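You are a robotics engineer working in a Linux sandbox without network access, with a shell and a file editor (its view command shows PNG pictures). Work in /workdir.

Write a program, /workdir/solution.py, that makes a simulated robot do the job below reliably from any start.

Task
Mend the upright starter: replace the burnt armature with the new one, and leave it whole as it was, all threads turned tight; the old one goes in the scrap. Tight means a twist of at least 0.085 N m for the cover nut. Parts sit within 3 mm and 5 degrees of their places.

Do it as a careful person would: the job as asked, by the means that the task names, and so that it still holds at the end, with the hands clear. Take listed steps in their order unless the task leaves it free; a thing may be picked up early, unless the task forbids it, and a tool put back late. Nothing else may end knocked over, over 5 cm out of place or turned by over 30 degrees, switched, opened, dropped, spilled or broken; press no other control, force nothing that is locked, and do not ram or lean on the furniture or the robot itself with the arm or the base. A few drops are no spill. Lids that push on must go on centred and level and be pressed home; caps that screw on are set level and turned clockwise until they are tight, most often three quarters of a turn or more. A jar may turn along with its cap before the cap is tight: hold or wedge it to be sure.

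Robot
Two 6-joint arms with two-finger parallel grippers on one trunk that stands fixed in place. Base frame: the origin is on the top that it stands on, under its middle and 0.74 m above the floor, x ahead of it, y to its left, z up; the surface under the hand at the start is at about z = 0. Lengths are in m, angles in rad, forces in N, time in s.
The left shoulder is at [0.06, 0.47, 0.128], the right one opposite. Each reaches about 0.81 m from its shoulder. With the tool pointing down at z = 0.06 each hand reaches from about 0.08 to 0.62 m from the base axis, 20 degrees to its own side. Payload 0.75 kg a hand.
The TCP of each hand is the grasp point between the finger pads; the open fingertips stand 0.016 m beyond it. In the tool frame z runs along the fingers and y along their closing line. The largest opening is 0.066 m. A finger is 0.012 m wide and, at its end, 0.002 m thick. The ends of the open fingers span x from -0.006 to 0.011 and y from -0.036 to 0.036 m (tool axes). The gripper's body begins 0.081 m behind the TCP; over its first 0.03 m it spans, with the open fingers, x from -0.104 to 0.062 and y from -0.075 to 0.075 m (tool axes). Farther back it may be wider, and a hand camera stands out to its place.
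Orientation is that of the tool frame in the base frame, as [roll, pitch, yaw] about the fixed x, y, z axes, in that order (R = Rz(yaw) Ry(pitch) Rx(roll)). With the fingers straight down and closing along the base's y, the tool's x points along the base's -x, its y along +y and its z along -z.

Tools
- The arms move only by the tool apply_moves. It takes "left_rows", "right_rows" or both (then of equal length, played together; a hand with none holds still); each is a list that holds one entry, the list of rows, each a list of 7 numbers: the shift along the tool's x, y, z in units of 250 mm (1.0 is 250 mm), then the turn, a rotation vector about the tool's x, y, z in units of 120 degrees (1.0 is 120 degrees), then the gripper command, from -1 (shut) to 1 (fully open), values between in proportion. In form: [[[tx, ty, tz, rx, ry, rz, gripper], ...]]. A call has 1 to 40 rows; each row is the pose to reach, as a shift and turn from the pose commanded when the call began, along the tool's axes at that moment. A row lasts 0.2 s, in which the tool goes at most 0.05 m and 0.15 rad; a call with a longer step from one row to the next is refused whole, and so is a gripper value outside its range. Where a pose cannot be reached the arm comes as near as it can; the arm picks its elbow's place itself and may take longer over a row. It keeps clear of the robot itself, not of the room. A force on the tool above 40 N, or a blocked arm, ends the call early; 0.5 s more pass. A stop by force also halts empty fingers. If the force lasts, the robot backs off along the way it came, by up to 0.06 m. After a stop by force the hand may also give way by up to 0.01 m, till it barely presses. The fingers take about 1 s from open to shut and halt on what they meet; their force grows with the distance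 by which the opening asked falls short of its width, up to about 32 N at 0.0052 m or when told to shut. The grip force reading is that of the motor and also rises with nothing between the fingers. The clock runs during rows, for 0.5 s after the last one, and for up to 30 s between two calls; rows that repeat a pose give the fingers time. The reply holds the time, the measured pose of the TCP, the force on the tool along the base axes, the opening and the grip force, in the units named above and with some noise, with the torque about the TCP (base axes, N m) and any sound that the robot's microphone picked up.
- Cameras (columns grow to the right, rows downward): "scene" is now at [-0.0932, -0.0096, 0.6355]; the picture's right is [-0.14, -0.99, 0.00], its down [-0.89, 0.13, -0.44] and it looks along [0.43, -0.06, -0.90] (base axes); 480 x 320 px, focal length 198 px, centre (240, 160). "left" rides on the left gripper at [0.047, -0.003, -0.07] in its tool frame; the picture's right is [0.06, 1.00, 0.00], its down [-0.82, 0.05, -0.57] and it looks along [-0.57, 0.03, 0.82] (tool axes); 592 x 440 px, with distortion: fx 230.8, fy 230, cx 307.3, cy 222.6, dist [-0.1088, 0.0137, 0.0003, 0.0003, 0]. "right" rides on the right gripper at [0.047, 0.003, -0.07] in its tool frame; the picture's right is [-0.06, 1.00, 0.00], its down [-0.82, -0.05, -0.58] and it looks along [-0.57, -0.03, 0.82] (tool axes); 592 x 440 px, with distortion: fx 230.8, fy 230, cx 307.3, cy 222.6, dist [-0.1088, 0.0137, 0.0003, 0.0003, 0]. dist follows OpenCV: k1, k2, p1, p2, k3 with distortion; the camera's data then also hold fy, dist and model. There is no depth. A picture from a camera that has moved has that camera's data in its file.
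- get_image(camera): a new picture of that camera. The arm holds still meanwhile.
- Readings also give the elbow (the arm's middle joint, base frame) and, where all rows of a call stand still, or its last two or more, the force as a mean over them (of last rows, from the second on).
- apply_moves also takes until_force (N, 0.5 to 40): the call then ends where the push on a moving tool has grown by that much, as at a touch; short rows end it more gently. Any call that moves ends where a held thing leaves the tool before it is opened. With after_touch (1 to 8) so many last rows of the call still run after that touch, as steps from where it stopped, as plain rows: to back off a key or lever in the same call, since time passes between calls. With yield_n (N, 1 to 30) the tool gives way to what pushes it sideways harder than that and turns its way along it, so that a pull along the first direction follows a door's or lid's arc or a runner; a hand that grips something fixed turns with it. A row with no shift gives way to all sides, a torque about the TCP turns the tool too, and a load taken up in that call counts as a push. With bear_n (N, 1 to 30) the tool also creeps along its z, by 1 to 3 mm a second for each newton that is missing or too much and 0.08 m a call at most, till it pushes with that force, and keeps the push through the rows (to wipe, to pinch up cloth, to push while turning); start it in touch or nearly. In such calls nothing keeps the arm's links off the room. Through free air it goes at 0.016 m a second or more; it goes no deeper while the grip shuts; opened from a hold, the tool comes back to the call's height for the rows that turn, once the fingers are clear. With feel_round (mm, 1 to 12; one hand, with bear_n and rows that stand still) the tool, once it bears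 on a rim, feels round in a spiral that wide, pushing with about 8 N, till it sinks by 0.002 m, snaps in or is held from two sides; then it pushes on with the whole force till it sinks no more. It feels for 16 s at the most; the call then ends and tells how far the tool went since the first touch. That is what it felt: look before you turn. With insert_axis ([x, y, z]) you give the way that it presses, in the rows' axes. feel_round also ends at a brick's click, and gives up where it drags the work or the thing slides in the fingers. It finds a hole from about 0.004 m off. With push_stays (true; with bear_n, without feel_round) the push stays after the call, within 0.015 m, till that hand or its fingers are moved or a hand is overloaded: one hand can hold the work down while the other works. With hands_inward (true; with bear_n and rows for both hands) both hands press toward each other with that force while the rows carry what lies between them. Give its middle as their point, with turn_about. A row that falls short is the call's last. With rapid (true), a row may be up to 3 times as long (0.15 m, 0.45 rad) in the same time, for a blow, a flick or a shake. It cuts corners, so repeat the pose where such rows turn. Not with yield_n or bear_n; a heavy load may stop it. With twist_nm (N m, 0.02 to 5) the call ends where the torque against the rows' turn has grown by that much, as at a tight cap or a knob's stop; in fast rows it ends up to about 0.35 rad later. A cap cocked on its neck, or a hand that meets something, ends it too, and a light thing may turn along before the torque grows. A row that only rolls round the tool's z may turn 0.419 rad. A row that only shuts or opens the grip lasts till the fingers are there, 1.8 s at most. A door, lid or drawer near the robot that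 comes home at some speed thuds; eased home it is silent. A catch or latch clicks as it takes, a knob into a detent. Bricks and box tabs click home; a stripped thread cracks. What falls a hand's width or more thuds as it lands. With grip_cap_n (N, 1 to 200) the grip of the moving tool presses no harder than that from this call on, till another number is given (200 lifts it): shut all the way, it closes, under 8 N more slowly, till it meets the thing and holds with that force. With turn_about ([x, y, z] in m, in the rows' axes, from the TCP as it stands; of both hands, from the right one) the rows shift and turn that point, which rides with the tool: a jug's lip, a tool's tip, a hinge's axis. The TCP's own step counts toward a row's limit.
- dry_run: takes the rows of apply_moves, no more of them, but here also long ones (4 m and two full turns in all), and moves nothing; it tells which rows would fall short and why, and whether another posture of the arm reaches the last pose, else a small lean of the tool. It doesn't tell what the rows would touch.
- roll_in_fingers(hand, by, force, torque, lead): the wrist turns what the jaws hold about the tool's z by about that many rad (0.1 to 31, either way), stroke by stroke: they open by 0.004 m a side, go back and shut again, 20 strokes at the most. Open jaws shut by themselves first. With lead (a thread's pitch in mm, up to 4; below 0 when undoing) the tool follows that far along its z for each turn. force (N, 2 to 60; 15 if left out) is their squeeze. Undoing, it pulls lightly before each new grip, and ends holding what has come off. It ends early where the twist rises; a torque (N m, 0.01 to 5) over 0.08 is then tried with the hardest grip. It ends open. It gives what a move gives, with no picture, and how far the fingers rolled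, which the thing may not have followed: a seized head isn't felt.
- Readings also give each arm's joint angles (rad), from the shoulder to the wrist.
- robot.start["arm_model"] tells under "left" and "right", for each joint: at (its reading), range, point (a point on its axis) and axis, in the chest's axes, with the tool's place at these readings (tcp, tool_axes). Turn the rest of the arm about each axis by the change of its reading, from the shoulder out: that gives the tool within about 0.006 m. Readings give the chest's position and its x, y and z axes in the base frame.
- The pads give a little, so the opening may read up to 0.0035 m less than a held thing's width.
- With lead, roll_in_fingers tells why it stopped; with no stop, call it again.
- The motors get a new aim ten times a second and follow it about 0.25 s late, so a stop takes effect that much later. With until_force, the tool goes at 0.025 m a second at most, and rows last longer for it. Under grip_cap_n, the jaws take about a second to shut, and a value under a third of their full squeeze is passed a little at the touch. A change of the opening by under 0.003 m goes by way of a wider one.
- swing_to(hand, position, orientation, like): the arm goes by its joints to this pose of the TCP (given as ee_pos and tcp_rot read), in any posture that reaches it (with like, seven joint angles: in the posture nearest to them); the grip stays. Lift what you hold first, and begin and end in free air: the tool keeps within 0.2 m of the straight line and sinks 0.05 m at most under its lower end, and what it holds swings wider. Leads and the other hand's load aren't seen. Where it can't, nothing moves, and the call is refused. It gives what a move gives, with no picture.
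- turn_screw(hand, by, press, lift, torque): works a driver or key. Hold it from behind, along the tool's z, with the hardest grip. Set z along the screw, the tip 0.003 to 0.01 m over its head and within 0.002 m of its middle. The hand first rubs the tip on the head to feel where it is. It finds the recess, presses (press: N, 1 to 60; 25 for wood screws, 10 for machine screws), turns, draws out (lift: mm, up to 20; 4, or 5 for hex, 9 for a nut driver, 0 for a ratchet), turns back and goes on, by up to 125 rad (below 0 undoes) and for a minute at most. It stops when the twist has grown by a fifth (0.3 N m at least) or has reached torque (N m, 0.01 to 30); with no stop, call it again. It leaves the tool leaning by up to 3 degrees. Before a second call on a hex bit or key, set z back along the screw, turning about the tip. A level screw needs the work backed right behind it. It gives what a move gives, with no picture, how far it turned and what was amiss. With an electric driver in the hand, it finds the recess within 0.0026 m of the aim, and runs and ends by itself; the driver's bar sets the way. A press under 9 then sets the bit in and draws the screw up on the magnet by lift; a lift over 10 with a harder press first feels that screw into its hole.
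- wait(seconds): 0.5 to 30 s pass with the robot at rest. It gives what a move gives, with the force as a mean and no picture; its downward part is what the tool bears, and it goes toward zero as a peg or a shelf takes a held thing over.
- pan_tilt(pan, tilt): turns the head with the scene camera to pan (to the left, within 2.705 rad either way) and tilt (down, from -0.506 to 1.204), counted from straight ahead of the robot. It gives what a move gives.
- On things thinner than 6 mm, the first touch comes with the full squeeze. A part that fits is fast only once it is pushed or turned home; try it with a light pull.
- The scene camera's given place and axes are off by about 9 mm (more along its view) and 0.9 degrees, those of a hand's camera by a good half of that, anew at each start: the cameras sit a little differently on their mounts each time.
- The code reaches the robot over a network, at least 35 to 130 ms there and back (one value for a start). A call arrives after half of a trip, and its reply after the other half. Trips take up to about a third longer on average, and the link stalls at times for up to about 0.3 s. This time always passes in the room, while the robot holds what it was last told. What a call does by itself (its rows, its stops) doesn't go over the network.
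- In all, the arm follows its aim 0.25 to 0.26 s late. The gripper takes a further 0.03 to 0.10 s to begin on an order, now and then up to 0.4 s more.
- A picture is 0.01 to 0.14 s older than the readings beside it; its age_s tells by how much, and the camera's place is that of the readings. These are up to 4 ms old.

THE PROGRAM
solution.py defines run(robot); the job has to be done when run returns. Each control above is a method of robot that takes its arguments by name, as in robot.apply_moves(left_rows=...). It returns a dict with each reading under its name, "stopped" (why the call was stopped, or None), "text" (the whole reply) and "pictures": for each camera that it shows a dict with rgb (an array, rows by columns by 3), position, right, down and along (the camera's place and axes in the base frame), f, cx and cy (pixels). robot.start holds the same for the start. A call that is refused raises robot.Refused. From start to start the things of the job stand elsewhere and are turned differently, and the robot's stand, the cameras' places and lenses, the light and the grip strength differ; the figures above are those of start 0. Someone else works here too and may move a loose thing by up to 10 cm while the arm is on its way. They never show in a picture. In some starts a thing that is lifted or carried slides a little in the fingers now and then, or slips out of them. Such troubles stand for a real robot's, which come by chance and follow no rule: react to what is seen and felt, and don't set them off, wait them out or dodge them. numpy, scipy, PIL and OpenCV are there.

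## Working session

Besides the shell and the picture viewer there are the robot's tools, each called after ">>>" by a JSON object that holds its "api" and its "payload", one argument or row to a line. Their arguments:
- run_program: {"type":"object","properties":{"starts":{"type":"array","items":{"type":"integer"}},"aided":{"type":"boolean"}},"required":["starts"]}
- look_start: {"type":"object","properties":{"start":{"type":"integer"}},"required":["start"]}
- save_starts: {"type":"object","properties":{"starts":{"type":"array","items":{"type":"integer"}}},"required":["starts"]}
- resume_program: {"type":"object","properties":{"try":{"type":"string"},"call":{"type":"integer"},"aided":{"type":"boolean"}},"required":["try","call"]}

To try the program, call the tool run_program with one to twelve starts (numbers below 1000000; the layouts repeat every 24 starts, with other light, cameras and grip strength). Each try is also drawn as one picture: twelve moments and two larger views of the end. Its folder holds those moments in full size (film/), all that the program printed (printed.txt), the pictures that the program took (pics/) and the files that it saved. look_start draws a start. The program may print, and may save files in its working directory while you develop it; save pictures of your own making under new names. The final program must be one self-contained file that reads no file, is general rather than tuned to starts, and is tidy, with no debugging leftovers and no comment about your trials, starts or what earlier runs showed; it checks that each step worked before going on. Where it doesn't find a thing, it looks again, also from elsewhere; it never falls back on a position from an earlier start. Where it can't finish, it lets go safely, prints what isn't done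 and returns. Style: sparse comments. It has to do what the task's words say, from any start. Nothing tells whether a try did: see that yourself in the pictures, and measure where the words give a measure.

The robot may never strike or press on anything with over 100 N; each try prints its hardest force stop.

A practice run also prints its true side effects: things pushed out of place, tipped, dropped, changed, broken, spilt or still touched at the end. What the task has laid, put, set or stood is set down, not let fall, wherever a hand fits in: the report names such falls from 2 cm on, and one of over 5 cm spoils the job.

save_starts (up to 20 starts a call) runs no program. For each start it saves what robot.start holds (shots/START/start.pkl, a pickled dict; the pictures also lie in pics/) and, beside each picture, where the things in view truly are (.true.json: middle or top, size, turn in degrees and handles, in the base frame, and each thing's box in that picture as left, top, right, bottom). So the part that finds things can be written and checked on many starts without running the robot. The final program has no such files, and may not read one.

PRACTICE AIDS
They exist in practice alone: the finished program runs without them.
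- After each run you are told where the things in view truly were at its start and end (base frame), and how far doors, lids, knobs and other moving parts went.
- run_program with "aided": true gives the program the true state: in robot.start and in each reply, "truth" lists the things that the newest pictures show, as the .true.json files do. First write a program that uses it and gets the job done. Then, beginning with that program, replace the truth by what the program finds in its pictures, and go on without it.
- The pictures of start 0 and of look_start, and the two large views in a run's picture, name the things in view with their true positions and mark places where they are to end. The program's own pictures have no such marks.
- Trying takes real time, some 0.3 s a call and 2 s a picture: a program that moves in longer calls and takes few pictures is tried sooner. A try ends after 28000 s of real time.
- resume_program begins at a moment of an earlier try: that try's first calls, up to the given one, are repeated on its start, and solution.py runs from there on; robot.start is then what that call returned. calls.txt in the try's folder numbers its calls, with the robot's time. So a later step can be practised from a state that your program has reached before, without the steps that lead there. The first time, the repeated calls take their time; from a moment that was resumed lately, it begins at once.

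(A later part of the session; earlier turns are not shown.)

View /workdir/tmp/last034.png

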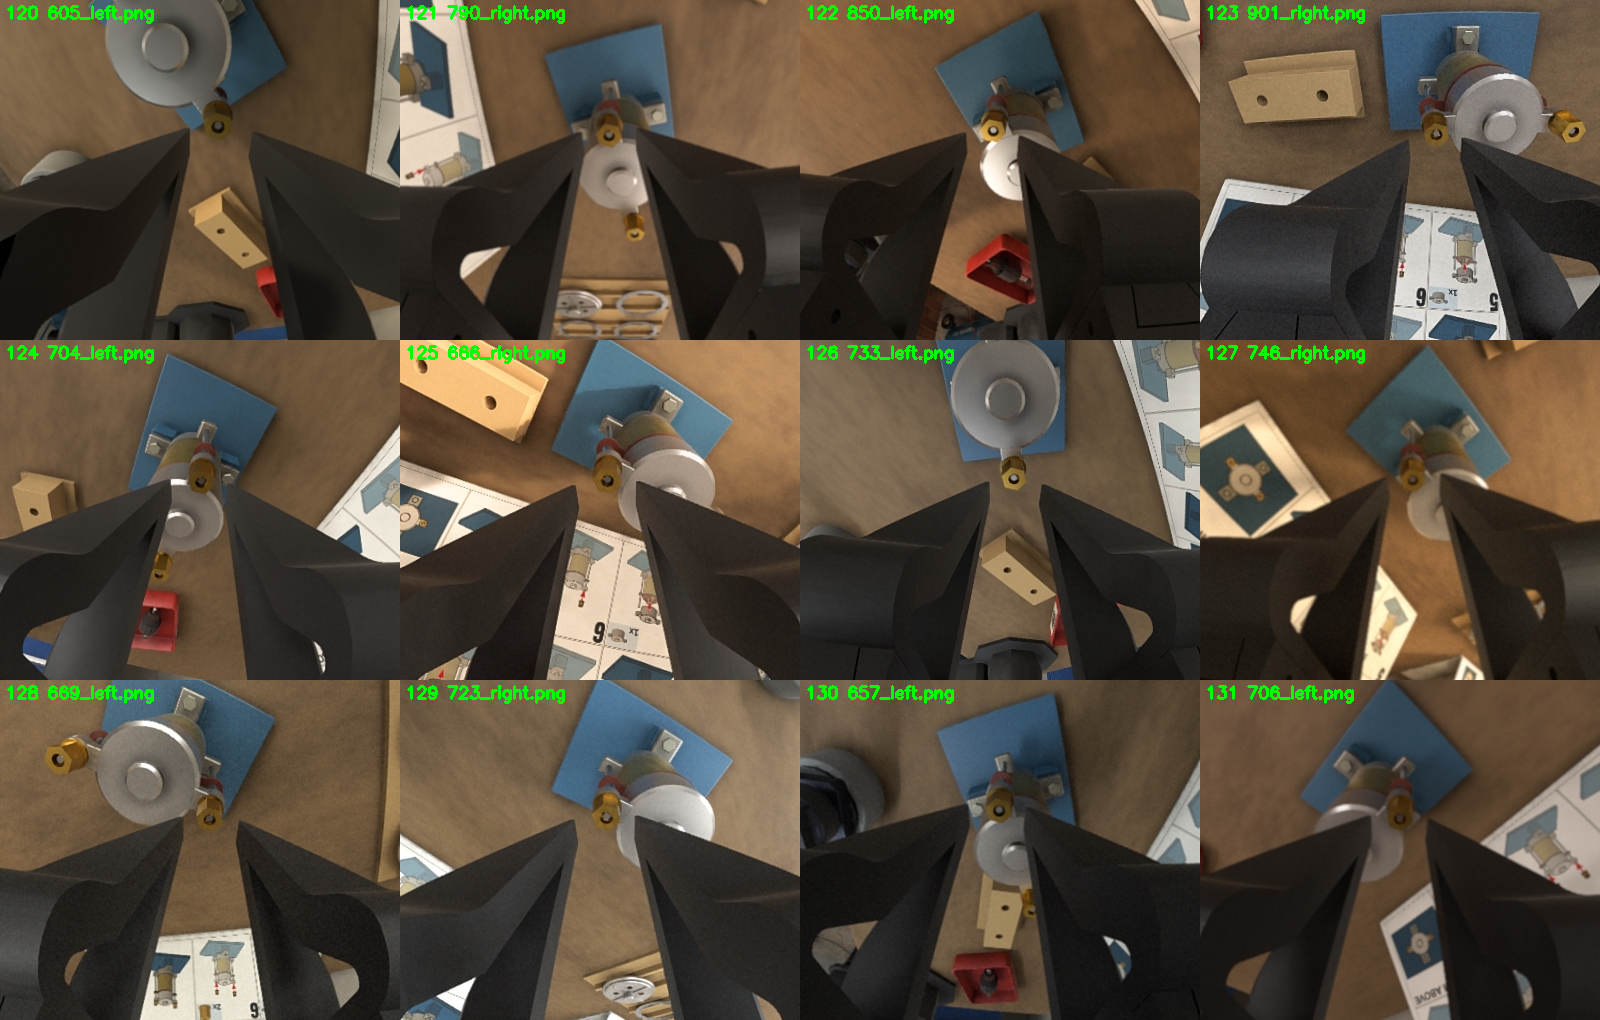

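>>> {"api": "run_program", "payload": {
  "starts": [132,133,134,135,136,137,138,139,140,141,142,143]
}}

```text
start 132: the program ran to its end; ended at 1307 s after 654 calls; force stops 0; side effects: none; picture: runs/035_start132/film.png
truly, at the start (base frame, m): starter housing middle [0.215, 0.09, 0.079], turned -100.0 degrees; starter can middle [0.215, 0.09, 0.086], turned -100.0 degrees; new armature middle [0.353, -0.032, 0.018], turned 29.0 degrees; brush plate middle [0.215, 0.09, 0.118], turned -100.0 degrees; starter end cover middle [0.215, 0.09, 0.134], turned -100.0 degrees; cover nut middle [0.221, 0.125, 0.152], turned -100.0 degrees; scrap top [0.223, -0.332, 0.004], turned -79.0 degrees; armature block middle [0.195, -0.136, 0.02], turned -65.0 degrees; starter leaflet middle [0.592, -0.063, 0.133], turned -79.0 degrees; scrap tray middle [0.223, -0.332, 0.018], turned -79.0 degrees; steel plate middle [0.273, 0.435, 0.021], turned -94.0 degrees; pressure plate middle [0.413, 0.435, 0.032], turned -80.0 degrees; ribbed plate rest middle [0.343, 0.505, 0.01], turned -90.0 degrees
truly, at the end (base frame, m): starter housing middle [0.215, 0.09, 0.079], turned -100.0 degrees; starter can middle [0.214, 0.09, 0.086], turned -100.0 degrees; brush plate middle [0.215, 0.089, 0.118], turned -100.0 degrees; starter end cover middle [0.215, 0.09, 0.134], turned -100.0 degrees; cover nut middle [0.221, 0.125, 0.152], turned 105.0 degrees; cover nut middle [0.208, 0.056, 0.152], turned 55.0 degrees; burnt armature middle [0.227, -0.334, 0.022], turned -180.0 degrees; scrap top [0.223, -0.333, 0.004], turned -79.0 degrees; steel plate middle [0.273, 0.435, 0.021], turned -94.0 degrees; pressure plate middle [0.413, 0.435, 0.032],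 turned -80.0 degrees; ribbed plate rest middle [0.343, 0.505, 0.01], turned -90.0 degrees; steel plate middle [0.273, 0.575, 0.021], turned -83.0 degrees; steel plate middle [0.413, 0.575, 0.021], turned -78.0 degrees; scrap tray middle [0.223, -0.333, 0.018], turned -79.0 degrees

start 133: the program ran to its end; ended at 1332 s after 700 calls; force stops 0; side effects: none; picture: runs/035_start133/film.png
truly, at the start (base frame, m): starter housing middle [0.344, 0.095, 0.079], turned -85.0 degrees; starter can middle [0.344, 0.095, 0.086], turned -85.0 degrees; new armature middle [0.361, -0.039, 0.018], turned 165.0 degrees; brush plate middle [0.344, 0.095, 0.118], turned -85.0 degrees; starter end cover middle [0.344, 0.095, 0.134], turned -85.0 degrees; cover nut middle [0.341, 0.13, 0.152], turned -85.0 degrees; cover nut middle [0.347, 0.06, 0.152], turned -85.0 degrees; scrap top [0.302, -0.337, 0.004], turned -79.0 degrees; armature block middle [0.321, -0.156, 0.02], turned -113.0 degrees; starter leaflet middle [0.577, 0.05, 0.133], turned -99.0 degrees; steel plate middle [0.273, 0.385, 0.021], turned -94.0 degrees; scrap tray middle [0.302, -0.337, 0.018], turned -79.0 degrees; pressure plate middle [0.413, 0.385, 0.032], turned -80.0 degrees
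truly, at the end (base frame, m): starter housing middle [0.344, 0.095, 0.079], turned -86.0 degrees; starter can middle [0.344, 0.094, 0.086], turned -86.0 degrees; brush plate middle [0.343, 0.095, 0.118], turned -86.0 degrees; starter end cover middle [0.344, 0.094, 0.134], turned -86.0 degrees; cover nut middle [0.341, 0.13, 0.152], turned 130.0 degrees; cover nut middle [0.347, 0.06, 0.152], turned 71.0 degrees; burnt armature middle [0.314, -0.335, 0.022], turned -178.0 degrees; scrap top [0.303, -0.335, 0.004], turned -79.0 degrees; steel plate middle [0.273, 0.385, 0.021], turned -94.0 degrees; pressure plate middle [0.413, 0.385, 0.032], turned -80.0 degrees; steel plate middle [0.273, 0.525, 0.021], turned -83.0 degrees; ribbed plate rest middle [0.343, 0.455, 0.01], turned -90.0 degrees; steel plate middle [0.413, 0.525, 0.021], turned -78.0 degrees; scrap tray middle [0.303, -0.335, 0.018], turned -79.0 degrees; clutch basket middle [0.278, 0.71, 0.048], turned -90.0 degrees

start 134: the program ran to its end; ended at 1312 s after 667 calls; force stops 0; side effects: none; picture: runs/035_start134/film.png
truly, at the start (base frame, m): starter housing middle [0.227, 0.045, 0.079], turned -48.0 degrees; starter can middle [0.227, 0.045, 0.086], turned -48.0 degrees; new armature middle [0.389, -0.171, 0.018], turned 178.0 degrees; brush plate middle [0.227, 0.046, 0.118], turned -48.0 degrees; starter end cover middle [0.227, 0.046, 0.134], turned -48.0 degrees; cover nut middle [0.204, 0.072, 0.152], turned -48.0 degrees; cover nut middle [0.25, 0.019, 0.152], turned -48.0 degrees; scrap top [0.36, -0.378, 0.004], turned -115.0 degrees; armature block middle [0.248, -0.156, 0.02], turned -73.0 degrees; scrap tray middle [0.36, -0.378, 0.018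], turned -115.0 degrees; starter leaflet middle [0.573, 0.077, 0.133], turned -87.0 degrees; steel plate middle [0.273, 0.385, 0.021], turned -94.0 degrees; pressure plate middle [0.413, 0.385, 0.032], turned -80.0 degrees
truly, at the end (base frame, m): starter housing middle [0.227, 0.045, 0.079], turned -48.0 degrees; starter can middle [0.226, 0.046, 0.086], turned -48.0 degrees; brush plate middle [0.226, 0.045, 0.118], turned -48.0 degrees; starter end cover middle [0.226, 0.045, 0.134], turned -48.0 degrees; cover nut middle [0.204, 0.072, 0.152], turned 108.0 degrees; cover nut middle [0.25, 0.019, 0.152], turned -175.0 degrees; burnt armature middle [0.362, -0.383, 0.022], turned 144.0 degrees; scrap top [0.36, -0.379, 0.004], turned -115.0 degrees; steel plate middle [0.273, 0.385, 0.021], turned -94.0 degrees; pressure plate middle [0.413, 0.385, 0.032], turned -80.0 degrees; steel plate middle [0.273, 0.525, 0.021], turned -83.0 degrees; ribbed plate rest middle [0.343, 0.455, 0.01], turned -90.0 degrees; scrap tray middle [0.36, -0.379, 0.018], turned -115.0 degrees; steel plate middle [0.413, 0.525, 0.021], turned -78.0 degrees; clutch basket middle [0.278, 0.71, 0.048], turned -90.0 degrees

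start 135: the program ran to its end; ended at 1255 s after 634 calls; force stops 0; side effects: none; picture: runs/035_start135/film.png
truly, at the start (base frame, m): starter housing middle [0.322, 0.08, 0.079], turned -135.0 degrees; starter can middle [0.322, 0.08, 0.086], turned -135.0 degrees; new armature middle [0.111, 0.075, 0.018], turned -127.0 degrees; brush plate middle [0.323, 0.08, 0.118], turned -135.0 degrees; starter end cover middle [0.323, 0.08, 0.134], turned -135.0 degrees; cover nut middle [0.347, 0.105, 0.152], turned -135.0 degrees; cover nut middle [0.298, 0.055, 0.152], turned -135.0 degrees; scrap top [0.19, -0.332, 0.004], turned -69.0 degrees; starter leaflet middle [0.569, 0.05, 0.133], turned -91.0 degrees; pressure plate middle [0.363, 0.435, 0.032], turned -80.0 degrees; scrap tray middle [0.19, -0.332, 0.018], turned -69.0 degrees; steel plate middle [0.223, 0.435, 0.021], turned -94.0 degrees; armature block middle [0.217, -0.106, 0.02], turned -87.0 degrees; ribbed plate rest middle [0.293, 0.505, 0.01], turned -90.0 degrees
truly, at the end (base frame, m): starter housing middle [0.322, 0.08, 0.079], turned -135.0 degrees; starter can middle [0.322, 0.08, 0.086], turned -135.0 degrees; brush plate middle [0.323, 0.08, 0.118], turned -135.0 degrees; starter end cover middle [0.323, 0.08, 0.134], turned -135.0 degrees; cover nut middle [0.347, 0.105, 0.152], turned 16.0 degrees; cover nut middle [0.298, 0.055, 0.152], turned 59.0 degrees; burnt armature middle [0.192, -0.333, 0.022], turned -162.0 degrees; scrap top [0.19, -0.33, 0.004], turned -69.0 degrees; pressure plate middle [0.363, 0.435, 0.032], turned -80.0 degrees; steel plate middle [0.223, 0.435, 0.021], turned -94.0 degrees; ribbed plate rest middle [0.293, 0.505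, 0.01], turned -90.0 degrees; steel plate middle [0.363, 0.575, 0.021], turned -78.0 degrees; steel plate middle [0.223, 0.575, 0.021], turned -83.0 degrees; scrap tray middle [0.19, -0.33, 0.018], turned -69.0 degrees

start 136: the program ran to its end; ended at 1264 s after 661 calls; force stops 0; side effects: none; picture: runs/035_start136/film.png
truly, at the start (base frame, m): starter housing middle [0.189, 0.048, 0.079], turned -86.0 degrees; starter can middle [0.189, 0.048, 0.086], turned -86.0 degrees; new armature middle [0.372, -0.09, 0.018], turned -172.0 degrees; brush plate middle [0.189, 0.048, 0.118], turned -86.0 degrees; starter end cover middle [0.189, 0.048, 0.134], turned -86.0 degrees; cover nut middle [0.187, 0.083, 0.152], turned -86.0 degrees; cover nut middle [0.192, 0.013, 0.152], turned -86.0 degrees; scrap top [0.275, -0.366, 0.004], turned -82.0 degrees; armature block middle [0.221, -0.193, 0.02], turned -94.0 degrees; scrap tray middle [0.275, -0.366, 0.018], turned -82.0 degrees; starter leaflet middle [0.585, 0.021, 0.133], turned -95.0 degrees; steel plate middle [0.273, 0.385, 0.021], turned -94.0 degrees; pressure plate middle [0.413, 0.385, 0.032], turned -80.0 degrees
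truly, at the end (base frame, m): starter housing middle [0.189, 0.048, 0.079], turned -86.0 degrees; starter can middle [0.189, 0.048, 0.086], turned -87.0 degrees; brush plate middle [0.189, 0.048, 0.118], turned -87.0 degrees; starter end cover middle [0.189, 0.048, 0.134], turned -87.0 degrees; cover nut middle [0.187, 0.083, 0.152], turned 67.0 degrees; cover nut middle [0.192, 0.013, 0.152], turned 63.0 degrees; burnt armature middle [0.285, -0.369, 0.022], turned -3.0 degrees; scrap top [0.275, -0.366, 0.004], turned -83.0 degrees; steel plate middle [0.273, 0.385, 0.021], turned -94.0 degrees; pressure plate middle [0.413, 0.385, 0.032], turned -80.0 degrees; steel plate middle [0.273, 0.525, 0.021], turned -83.0 degrees; ribbed plate rest middle [0.343, 0.455, 0.01], turned -90.0 degrees; steel plate middle [0.413, 0.525, 0.021], turned -78.0 degrees; scrap tray middle [0.275, -0.366, 0.018], turned -83.0 degrees; clutch basket middle [0.278, 0.71, 0.048], turned -90.0 degrees; armature block middle [0.221, -0.193, 0.02], turned -94.0 degrees

start 137: the program ran to its end; ended at 1344 s after 661 calls; force stops 0; side effects: none; picture: runs/035_start137/film.png
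truly, at the start (base frame, m): starter housing middle [0.301, 0.003, 0.079], turned -115.0 degrees; starter can middle [0.301, 0.003, 0.086], turned -115.0 degrees; new armature middle [0.396, -0.156, 0.018], turned 149.0 degrees; brush plate middle [0.301, 0.003, 0.118], turned -115.0 degrees; starter end cover middle [0.301, 0.003, 0.134], turned -115.0 degrees; cover nut middle [0.316, 0.035, 0.152], turned -115.0 degrees; cover nut middle [0.286, -0.028, 0.152], turned -115.0 degrees; scrap top [0.386, -0.37, 0.004], turned -94.0 degrees; steel plate middle [0.273, 0.525, 0.021], turned -83.0 degrees; armature block middle [0.285, -0.175, 0.02], turned -108.0 degrees; steel plate middle [0.273, 0.385, 0.021], turned -94.0 degrees; ribbed plate rest middle [0.343, 0.455, 0.01], turned -90.0 degrees; pressure plate middle [0.413, 0.385, 0.032], turned -80.0 degrees; steel plate middle [0.413, 0.525, 0.021], turned -78.0 degrees; scrap tray middle [0.386, -0.37, 0.018], turned -94.0 degrees; clutch basket middle [0.278, 0.71, 0.048], turned -90.0 degrees
truly, at the end (base frame, m): starter housing middle [0.301, 0.003, 0.079], turned -115.0 degrees; starter can middle [0.301, 0.003, 0.086], turned -115.0 degrees; brush plate middle [0.301, 0.002, 0.118], turned -115.0 degrees; starter end cover middle [0.301, 0.003, 0.134], turned -116.0 degrees; cover nut middle [0.316, 0.035, 0.152], turned 40.0 degrees; cover nut middle [0.286, -0.028, 0.152], turned 9.0 degrees; burnt armature middle [0.404, -0.369, 0.022], turned -171.0 degrees; scrap top [0.386, -0.37, 0.004], turned -94.0 degrees; steel plate middle [0.273, 0.385, 0.021], turned -94.0 degrees; pressure plate middle [0.413, 0.385, 0.032], turned -80.0 degrees; steel plate middle [0.273, 0.525, 0.021],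 turned -83.0 degrees; ribbed plate rest middle [0.343, 0.455, 0.01], turned -90.0 degrees; scrap tray middle [0.386, -0.37, 0.018], turned -94.0 degrees; steel plate middle [0.413, 0.525, 0.021], turned -78.0 degrees; clutch basket middle [0.278, 0.71, 0.048], turned -90.0 degrees; armature block middle [0.285, -0.175, 0.02], turned -108.0 degrees

start 138: the program ran to its end; ended at 1316 s after 689 calls; force stops 0; side effects: none; picture: runs/035_start138/film.png
truly, at the start (base frame, m): starter housing middle [0.376, 0.069, 0.079], turned -133.0 degrees; starter can middle [0.376, 0.069, 0.086], turned -133.0 degrees; new armature middle [0.214, -0.084, 0.018], turned 14.0 degrees; brush plate middle [0.376, 0.069, 0.118], turned -133.0 degrees; starter end cover middle [0.376, 0.069, 0.134], turned -133.0 degrees; cover nut middle [0.4, 0.095, 0.152], turned -133.0 degrees; cover nut middle [0.352, 0.044, 0.152], turned -133.0 degrees; scrap top [0.165, -0.272, 0.004], turned -105.0 degrees; armature block middle [0.33, -0.23, 0.02], turned -107.0 degrees; steel plate middle [0.273, 0.335, 0.021], turned -94.0 degrees; pressure plate middle [0.413, 0.335, 0.032], turned -80.0 degrees; scrap tray middle [0.165, -0.272, 0.018], turned -105.0 degrees; starter leaflet middle [0.608, 0.033, 0.133], turned -87.0 degrees; ribbed plate rest middle [0.343, 0.405, 0.01], turned -90.0 degrees; steel plate middle [0.273, 0.475, 0.021], turned -83.0 degrees; steel plate middle [0.413, 0.475, 0.021], turned -78.0 degrees
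truly, at the end (base frame, m): starter housing middle [0.376, 0.069, 0.079], turned -133.0 degrees; starter can middle [0.375, 0.07, 0.086], turned -133.0 degrees; brush plate middle [0.375, 0.07, 0.118], turned -133.0 degrees; starter end cover middle [0.375, 0.07, 0.134], turned -133.0 degrees; cover nut middle [0.4, 0.095, 0.152], turned -123.0 degrees; cover nut middle [0.352, 0.044, 0.152], turned 14.0 degrees; burnt armature middle [0.168, -0.265, 0.022], turned 177.0 degrees; scrap top [0.165, -0.271, 0.004], turned -105.0 degrees; steel plate middle [0.273, 0.475, 0.021], turned -83.0 degrees; steel plate middle [0.413, 0.475, 0.021], turned -78.0 degrees; ribbed plate rest middle [0.343, 0.405, 0.01], turned -90.0 degrees; steel plate middle [0.273, 0.335, 0.021], turned -94.0 degrees; pressure plate middle [0.413, 0.335, 0.032], turned -80.0 degrees; armature block middle [0.33, -0.23, 0.02], turned -107.0 degrees; clutch basket middle [0.278, 0.66, 0.048], turned -90.0 degrees; scrap tray middle [0.165, -0.271, 0.018], turned -105.0 degrees

start 139: the program ran to its end; ended at 1232 s after 612 calls; force stops 0; side effects: none; picture: runs/035_start139/film.png
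truly, at the start (base frame, m): starter housing middle [0.159, 0.103, 0.079], turned -118.0 degrees; starter can middle [0.159, 0.103, 0.086], turned -118.0 degrees; new armature middle [0.191, -0.07, 0.018], turned 173.0 degrees; brush plate middle [0.159, 0.103, 0.118], turned -118.0 degrees; starter end cover middle [0.159, 0.103, 0.134], turned -118.0 degrees; cover nut middle [0.175, 0.134, 0.152], turned -118.0 degrees; cover nut middle [0.142, 0.072, 0.152], turned -118.0 degrees; scrap top [0.262, -0.358, 0.004], turned -84.0 degrees; armature block middle [0.298, -0.149, 0.02], turned -88.0 degrees; starter leaflet middle [0.496, -0.076, 0.133], turned -102.0 degrees; steel plate middle [0.273, 0.385, 0.021], turned -94.0 degrees; pressure plate middle [0.413, 0.385, 0.032], turned -80.0 degrees; scrap tray middle [0.262, -0.358, 0.018], turned -84.0 degrees; ribbed plate rest middle [0.343, 0.455, 0.01], turned -90.0 degrees; steel plate middle [0.273, 0.525, 0.021], turned -83.0 degrees
truly, at the end (base frame, m): starter housing middle [0.159, 0.103, 0.079], turned -118.0 degrees; starter can middle [0.159, 0.103, 0.086], turned -118.0 degrees; brush plate middle [0.159, 0.103, 0.118], turned -118.0 degrees; starter end cover middle [0.158, 0.104, 0.134], turned -118.0 degrees; cover nut middle [0.175, 0.134, 0.152], turned -20.0 degrees; cover nut middle [0.142, 0.072, 0.152], turned 96.0 degrees; burnt armature middle [0.267, -0.355, 0.022], turned -162.0 degrees; scrap top [0.262, -0.357, 0.004], turned -84.0 degrees; steel plate middle [0.273, 0.385, 0.021], turned -94.0 degrees; pressure plate middle [0.413, 0.385, 0.032], turned -80.0 degrees; steel plate middle [0.273, 0.525, 0.021], turned -83.0 degrees; ribbed plate rest middle [0.343, 0.455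, 0.01], turned -90.0 degrees; steel plate middle [0.413, 0.525, 0.021], turned -78.0 degrees; scrap tray middle [0.262, -0.357, 0.018], turned -84.0 degrees; clutch basket middle [0.278, 0.71, 0.048], turned -90.0 degrees

start 140: the program ran to its end; ended at 1285 s after 650 calls; force stops 0; side effects: none; picture: runs/035_start140/film.png
truly, at the start (base frame, m): starter housing middle [0.266, 0.113, 0.079], turned -169.0 degrees; starter can middle [0.266, 0.113, 0.086], turned -169.0 degrees; new armature middle [0.311, -0.093, 0.018], turned -28.0 degrees; brush plate middle [0.266, 0.113, 0.118], turned -169.0 degrees; starter end cover middle [0.266, 0.113, 0.134], turned -169.0 degrees; cover nut middle [0.301, 0.12, 0.152], turned -169.0 degrees; cover nut middle [0.232, 0.106, 0.152], turned -169.0 degrees; scrap top [0.287, -0.336, 0.004], turned -87.0 degrees; armature block middle [0.231, -0.093, 0.02], turned -124.0 degrees; starter leaflet middle [0.551, 0.038, 0.133], turned -99.0 degrees; scrap tray middle [0.287, -0.336, 0.018], turned -87.0 degrees; pressure plate middle [0.363, 0.435, 0.032], turned -80.0 degrees; steel plate middle [0.223, 0.435, 0.021], turned -94.0 degrees; ribbed plate rest middle [0.293, 0.505, 0.01], turned -90.0 degrees
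truly, at the end (base frame, m): starter housing middle [0.266, 0.113, 0.079], turned -169.0 degrees; starter can middle [0.266, 0.114, 0.086], turned -169.0 degrees; brush plate middle [0.267, 0.113, 0.118], turned -169.0 degrees; starter end cover middle [0.266, 0.114, 0.134], turned -169.0 degrees; cover nut middle [0.301, 0.12, 0.152], turned -52.0 degrees; cover nut middle [0.232, 0.106, 0.152], turned 2.0 degrees; burnt armature middle [0.296, -0.338, 0.022], turned -8.0 degrees; scrap top [0.287, -0.335, 0.004], turned -87.0 degrees; pressure plate middle [0.363, 0.435, 0.032], turned -80.0 degrees; steel plate middle [0.223, 0.435, 0.021], turned -94.0 degrees; ribbed plate rest middle [0.293, 0.505, 0.01], turned -90.0 degrees; steel plate middle [0.363, 0.575, 0.021], turned -78.0 degrees; scrap tray middle [0.287, -0.335, 0.018], turned -87.0 degrees; steel plate middle [0.223, 0.575, 0.021], turned -83.0 degrees

start 141: the program ran to its end; ended at 1326 s after 685 calls; force stops 0; side effects: none; picture: runs/035_start141/film.png
truly, at the start (base frame, m): starter housing middle [0.369, 0.105, 0.079], turned -134.0 degrees; starter can middle [0.369, 0.105, 0.086], turned -134.0 degrees; new armature middle [0.117, -0.125, 0.018], turned -137.0 degrees; brush plate middle [0.369, 0.105, 0.118], turned -134.0 degrees; starter end cover middle [0.369, 0.105, 0.134], turned -134.0 degrees; cover nut middle [0.393, 0.13, 0.152], turned -134.0 degrees; cover nut middle [0.344, 0.08, 0.152], turned -134.0 degrees; scrap top [0.299, -0.353, 0.004], turned -71.0 degrees; armature block middle [0.272, -0.114, 0.02], turned -96.0 degrees; scrap tray middle [0.299, -0.353, 0.018], turned -71.0 degrees; starter leaflet middle [0.599, 0.07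, 0.133], turned -94.0 degrees; steel plate middle [0.273, 0.435, 0.021], turned -94.0 degrees; pressure plate middle [0.413, 0.435, 0.032], turned -80.0 degrees; ribbed plate rest middle [0.343, 0.505, 0.01], turned -90.0 degrees
truly, at the end (base frame, m): starter housing middle [0.369, 0.105, 0.079], turned -134.0 degrees; starter can middle [0.369, 0.105, 0.086], turned -134.0 degrees; brush plate middle [0.369, 0.105, 0.118], turned -134.0 degrees; starter end cover middle [0.369, 0.105, 0.134], turned -134.0 degrees; cover nut middle [0.393, 0.13, 0.152], turned 20.0 degrees; cover nut middle [0.344, 0.08, 0.152], turned 49.0 degrees; burnt armature middle [0.306, -0.352, 0.022], turned -173.0 degrees; scrap top [0.299, -0.353, 0.004], turned -71.0 degrees; steel plate middle [0.273, 0.435, 0.021], turned -94.0 degrees; pressure plate middle [0.413, 0.435, 0.032], turned -80.0 degrees; ribbed plate rest middle [0.343, 0.505, 0.01], turned -90.0 degrees; scrap tray middle [0.299, -0.353, 0.018], turned -71.0 degrees; steel plate middle [0.273, 0.575, 0.021], turned -83.0 degrees; steel plate middle [0.413, 0.575, 0.021], turned -78.0 degrees

start 142: the program ran to its end; ended at 1223 s after 592 calls; force stops 0; side effects: none; picture: runs/035_start142/film.png
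truly, at the start (base frame, m): starter housing middle [0.194, 0.12, 0.079], turned -158.0 degrees; starter can middle [0.194, 0.12, 0.086], turned -158.0 degrees; new armature middle [0.344, -0.028, 0.018], turned -167.0 degrees; brush plate middle [0.194, 0.12, 0.118], turned -158.0 degrees; starter end cover middle [0.194, 0.12, 0.134], turned -158.0 degrees; cover nut middle [0.227, 0.133, 0.152], turned -158.0 degrees; cover nut middle [0.162, 0.107, 0.152], turned -158.0 degrees; scrap top [0.279, -0.325, 0.004], turned -94.0 degrees; armature block middle [0.237, -0.077, 0.02], turned -62.0 degrees; starter leaflet middle [0.534, 0.024, 0.133], turned -88.0 degrees; pressure plate middle [0.363, 0.435, 0.032], turned -80.0 degrees; steel plate middle [0.223, 0.435, 0.021], turned -94.0 degrees; scrap tray middle [0.279, -0.325, 0.018], turned -94.0 degrees; ribbed plate rest middle [0.293, 0.505, 0.01], turned -90.0 degrees
truly, at the end (base frame, m): starter housing middle [0.194, 0.12, 0.079], turned -158.0 degrees; starter can middle [0.194, 0.12, 0.086], turned -158.0 degrees; brush plate middle [0.195, 0.12, 0.118], turned -158.0 degrees; starter end cover middle [0.195, 0.12, 0.134], turned -158.0 degrees; cover nut middle [0.227, 0.133, 0.152], turned 124.0 degrees; cover nut middle [0.162, 0.107, 0.152], turned 58.0 degrees; burnt armature middle [0.283, -0.323, 0.022], turned 176.0 degrees; scrap top [0.279, -0.326, 0.004], turned -94.0 degrees; pressure plate middle [0.363, 0.435, 0.032], turned -80.0 degrees; steel plate middle [0.223, 0.435, 0.021], turned -94.0 degrees; ribbed plate rest middle [0.293, 0.505, 0.01], turned -90.0 degrees; steel plate middle [0.363, 0.575, 0.021], turned -78.0 degrees; scrap tray middle [0.279, -0.326, 0.018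], turned -94.0 degrees; steel plate middle [0.223, 0.575, 0.021], turned -83.0 degrees

start 143: the program ran to its end; ended at 1157 s after 593 calls; force stops 0; side effects: none; picture: runs/035_start143/film.png
truly, at the start (base frame, m): starter housing middle [0.269, 0.114, 0.079], turned -108.0 degrees; starter can middle [0.269, 0.114, 0.086], turned -108.0 degrees; new armature middle [0.118, -0.044, 0.018], turned 53.0 degrees; brush plate middle [0.269, 0.114, 0.118], turned -108.0 degrees; starter end cover middle [0.269, 0.114, 0.134], turned -108.0 degrees; cover nut middle [0.28, 0.148, 0.152], turned -108.0 degrees; cover nut middle [0.258, 0.081, 0.152], turned -108.0 degrees; scrap top [0.36, -0.294, 0.004], turned -86.0 degrees; armature block middle [0.33, -0.064, 0.02], turned -93.0 degrees; starter leaflet middle [0.562, 0.083, 0.133], turned -89.0 degrees; steel plate middle [0.273, 0.385, 0.021], turned -94.0 degrees; pressure plate middle [0.413, 0.385, 0.032], turned -80.0 degrees; scrap tray middle [0.36, -0.294, 0.018], turned -86.0 degrees; ribbed plate rest middle [0.343, 0.455, 0.01], turned -90.0 degrees
truly, at the end (base frame, m): starter housing middle [0.269, 0.114, 0.079], turned -108.0 degrees; starter can middle [0.268, 0.115, 0.086], turned -108.0 degrees; brush plate middle [0.269, 0.115, 0.118], turned -108.0 degrees; starter end cover middle [0.268, 0.115, 0.134], turned -108.0 degrees; cover nut middle [0.279, 0.148, 0.152], turned 17.0 degrees; cover nut middle [0.258, 0.081, 0.152], turned 132.0 degrees; burnt armature middle [0.366, -0.289, 0.022], turned -166.0 degrees; scrap top [0.36, -0.294, 0.004], turned -86.0 degrees; steel plate middle [0.273, 0.385, 0.021], turned -94.0 degrees; pressure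 plate middle [0.413, 0.385, 0.032], turned -80.0 degrees; steel plate middle [0.273, 0.525, 0.021], turned -83.0 degrees; ribbed plate rest middle [0.343, 0.455, 0.01], turned -90.0 degrees; steel plate middle [0.413, 0.525, 0.021], turned -78.0 degrees; scrap tray middle [0.36, -0.294, 0.018], turned -86.0 degrees; clutch basket middle [0.278, 0.71, 0.048], turned -90.0 degrees
```

```bash
cd /workdir/runs; cmp /workdir/solution.py 035_start143/solution.py && cmp /workdir/solution.py 034_start120/solution.py && echo same; for d in 034_start* 035_start*; do echo "$d printed=$(wc -c < $d/printed.txt) pics=$(ls $d/pics/*.png | wc -l) scene=$(ls $d/pics/*scene.png | wc -l) calls=$(wc -l < $d/calls.txt) $(awk '{print $4}' $d/calls.txt | sort | uniq -c | tr -s ' \n' ' ')"; done; head -5 035_start143/calls.txt; cat 035_start143/pics/$(ls 035_start143/pics | grep json | sed -n 10p)
```

```text
same
034_start120 printed=0 pics=80 scene=2 calls=550  470 apply_moves 77 get_image 1 pan_tilt 2 swing_to 
034_start121 printed=0 pics=88 scene=2 calls=731  641 apply_moves 85 get_image 1 pan_tilt 4 swing_to 
034_start122 printed=0 pics=90 scene=3 calls=791  698 apply_moves 87 get_image 2 pan_tilt 4 swing_to 
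034_start123 printed=0 pics=94 scene=2 calls=840  746 apply_moves 91 get_image 1 pan_tilt 2 swing_to 
034_start124 printed=0 pics=82 scene=2 calls=646  564 apply_moves 79 get_image 1 pan_tilt 2 swing_to 
034_start125 printed=0 pics=79 scene=2 calls=609  530 apply_moves 76 get_image 1 pan_tilt 2 swing_to 
034_start126 printed=0 pics=87 scene=4 calls=677  588 apply_moves 84 get_image 3 pan_tilt 2 swing_to 
034_start127 printed=0 pics=82 scene=4 calls=690  606 apply_moves 79 get_image 3 pan_tilt 2 swing_to 
034_start128 printed=0 pics=79 scene=2 calls=614  535 apply_moves 76 get_image 1 pan_tilt 2 swing_to 
034_start129 printed=0 pics=82 scene=2 calls=665  583 apply_moves 79 get_image 1 pan_tilt 2 swing_to 
034_start130 printed=0 pics=83 scene=2 calls=602  519 apply_moves 80 get_image 1 pan_tilt 2 swing_to 
034_start131 printed=0 pics=78 scene=2 calls=648  570 apply_moves 75 get_image 1 pan_tilt 2 swing_to 
035_start132 printed=0 pics=90 scene=2 calls=654  562 apply_moves 87 get_image 1 pan_tilt 4 swing_to 
035_start133 printed=0 pics=84 scene=2 calls=700  616 apply_moves 81 get_image 1 pan_tilt 2 swing_to 
035_start134 printed=0 pics=87 scene=2 calls=667  578 apply_moves 84 get_image 1 pan_tilt 4 swing_to 
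035_start135 printed=0 pics=79 scene=2 calls=634  555 apply_moves 76 get_image 1 pan_tilt 2 swing_to 
035_start136 printed=0 pics=88 scene=2 calls=661  573 apply_moves 85 get_image 1 pan_tilt 2 swing_to 
035_start137 printed=0 pics=84 scene=2 calls=661  577 apply_moves 81 get_image 1 pan_tilt 2 swing_to 
035_start138 printed=0 pics=83 scene=2 calls=689  606 apply_moves 80 get_image 1 pan_tilt 2 swing_to 
035_start139 printed=0 pics=81 scene=2 calls=612  531 apply_moves 78 get_image 1 pan_tilt 2 swing_to 
035_start140 printed=0 pics=85 scene=2 calls=650  565 apply_moves 82 get_image 1 pan_tilt 2 swing_to 
035_start141 printed=0 pics=86 scene=2 calls=685  599 apply_moves 83 get_image 1 pan_tilt 2 swing_to 
035_start142 printed=0 pics=84 scene=2 calls=592  508 apply_moves 81 get_image 1 pan_tilt 2 swing_to 
035_start143 printed=0 pics=80 scene=2 calls=593  513 apply_moves 77 get_image 1 pan_tilt 2 swing_to 
1 0.8 s swing_to
2 5.6 s apply_moves
3 6.4 s swing_to
4 11.7 s apply_moves
5 12.9 s pan_tilt
{"position": [0.1677, 0.0869, 0.2694], "right": [0.108, 0.9405, 0.322], "down": [0.5569, -0.3255, 0.7641], "along": [0.8234, 0.0968, -0.559], "f": 230.8, "cx": 307.3, "cy": 222.6, "fy": 230.0, "dist": [-0.1088, 0.0137, 0.0003, 0.0003, 0], "model": "radial", "age_s": 0.047}
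```

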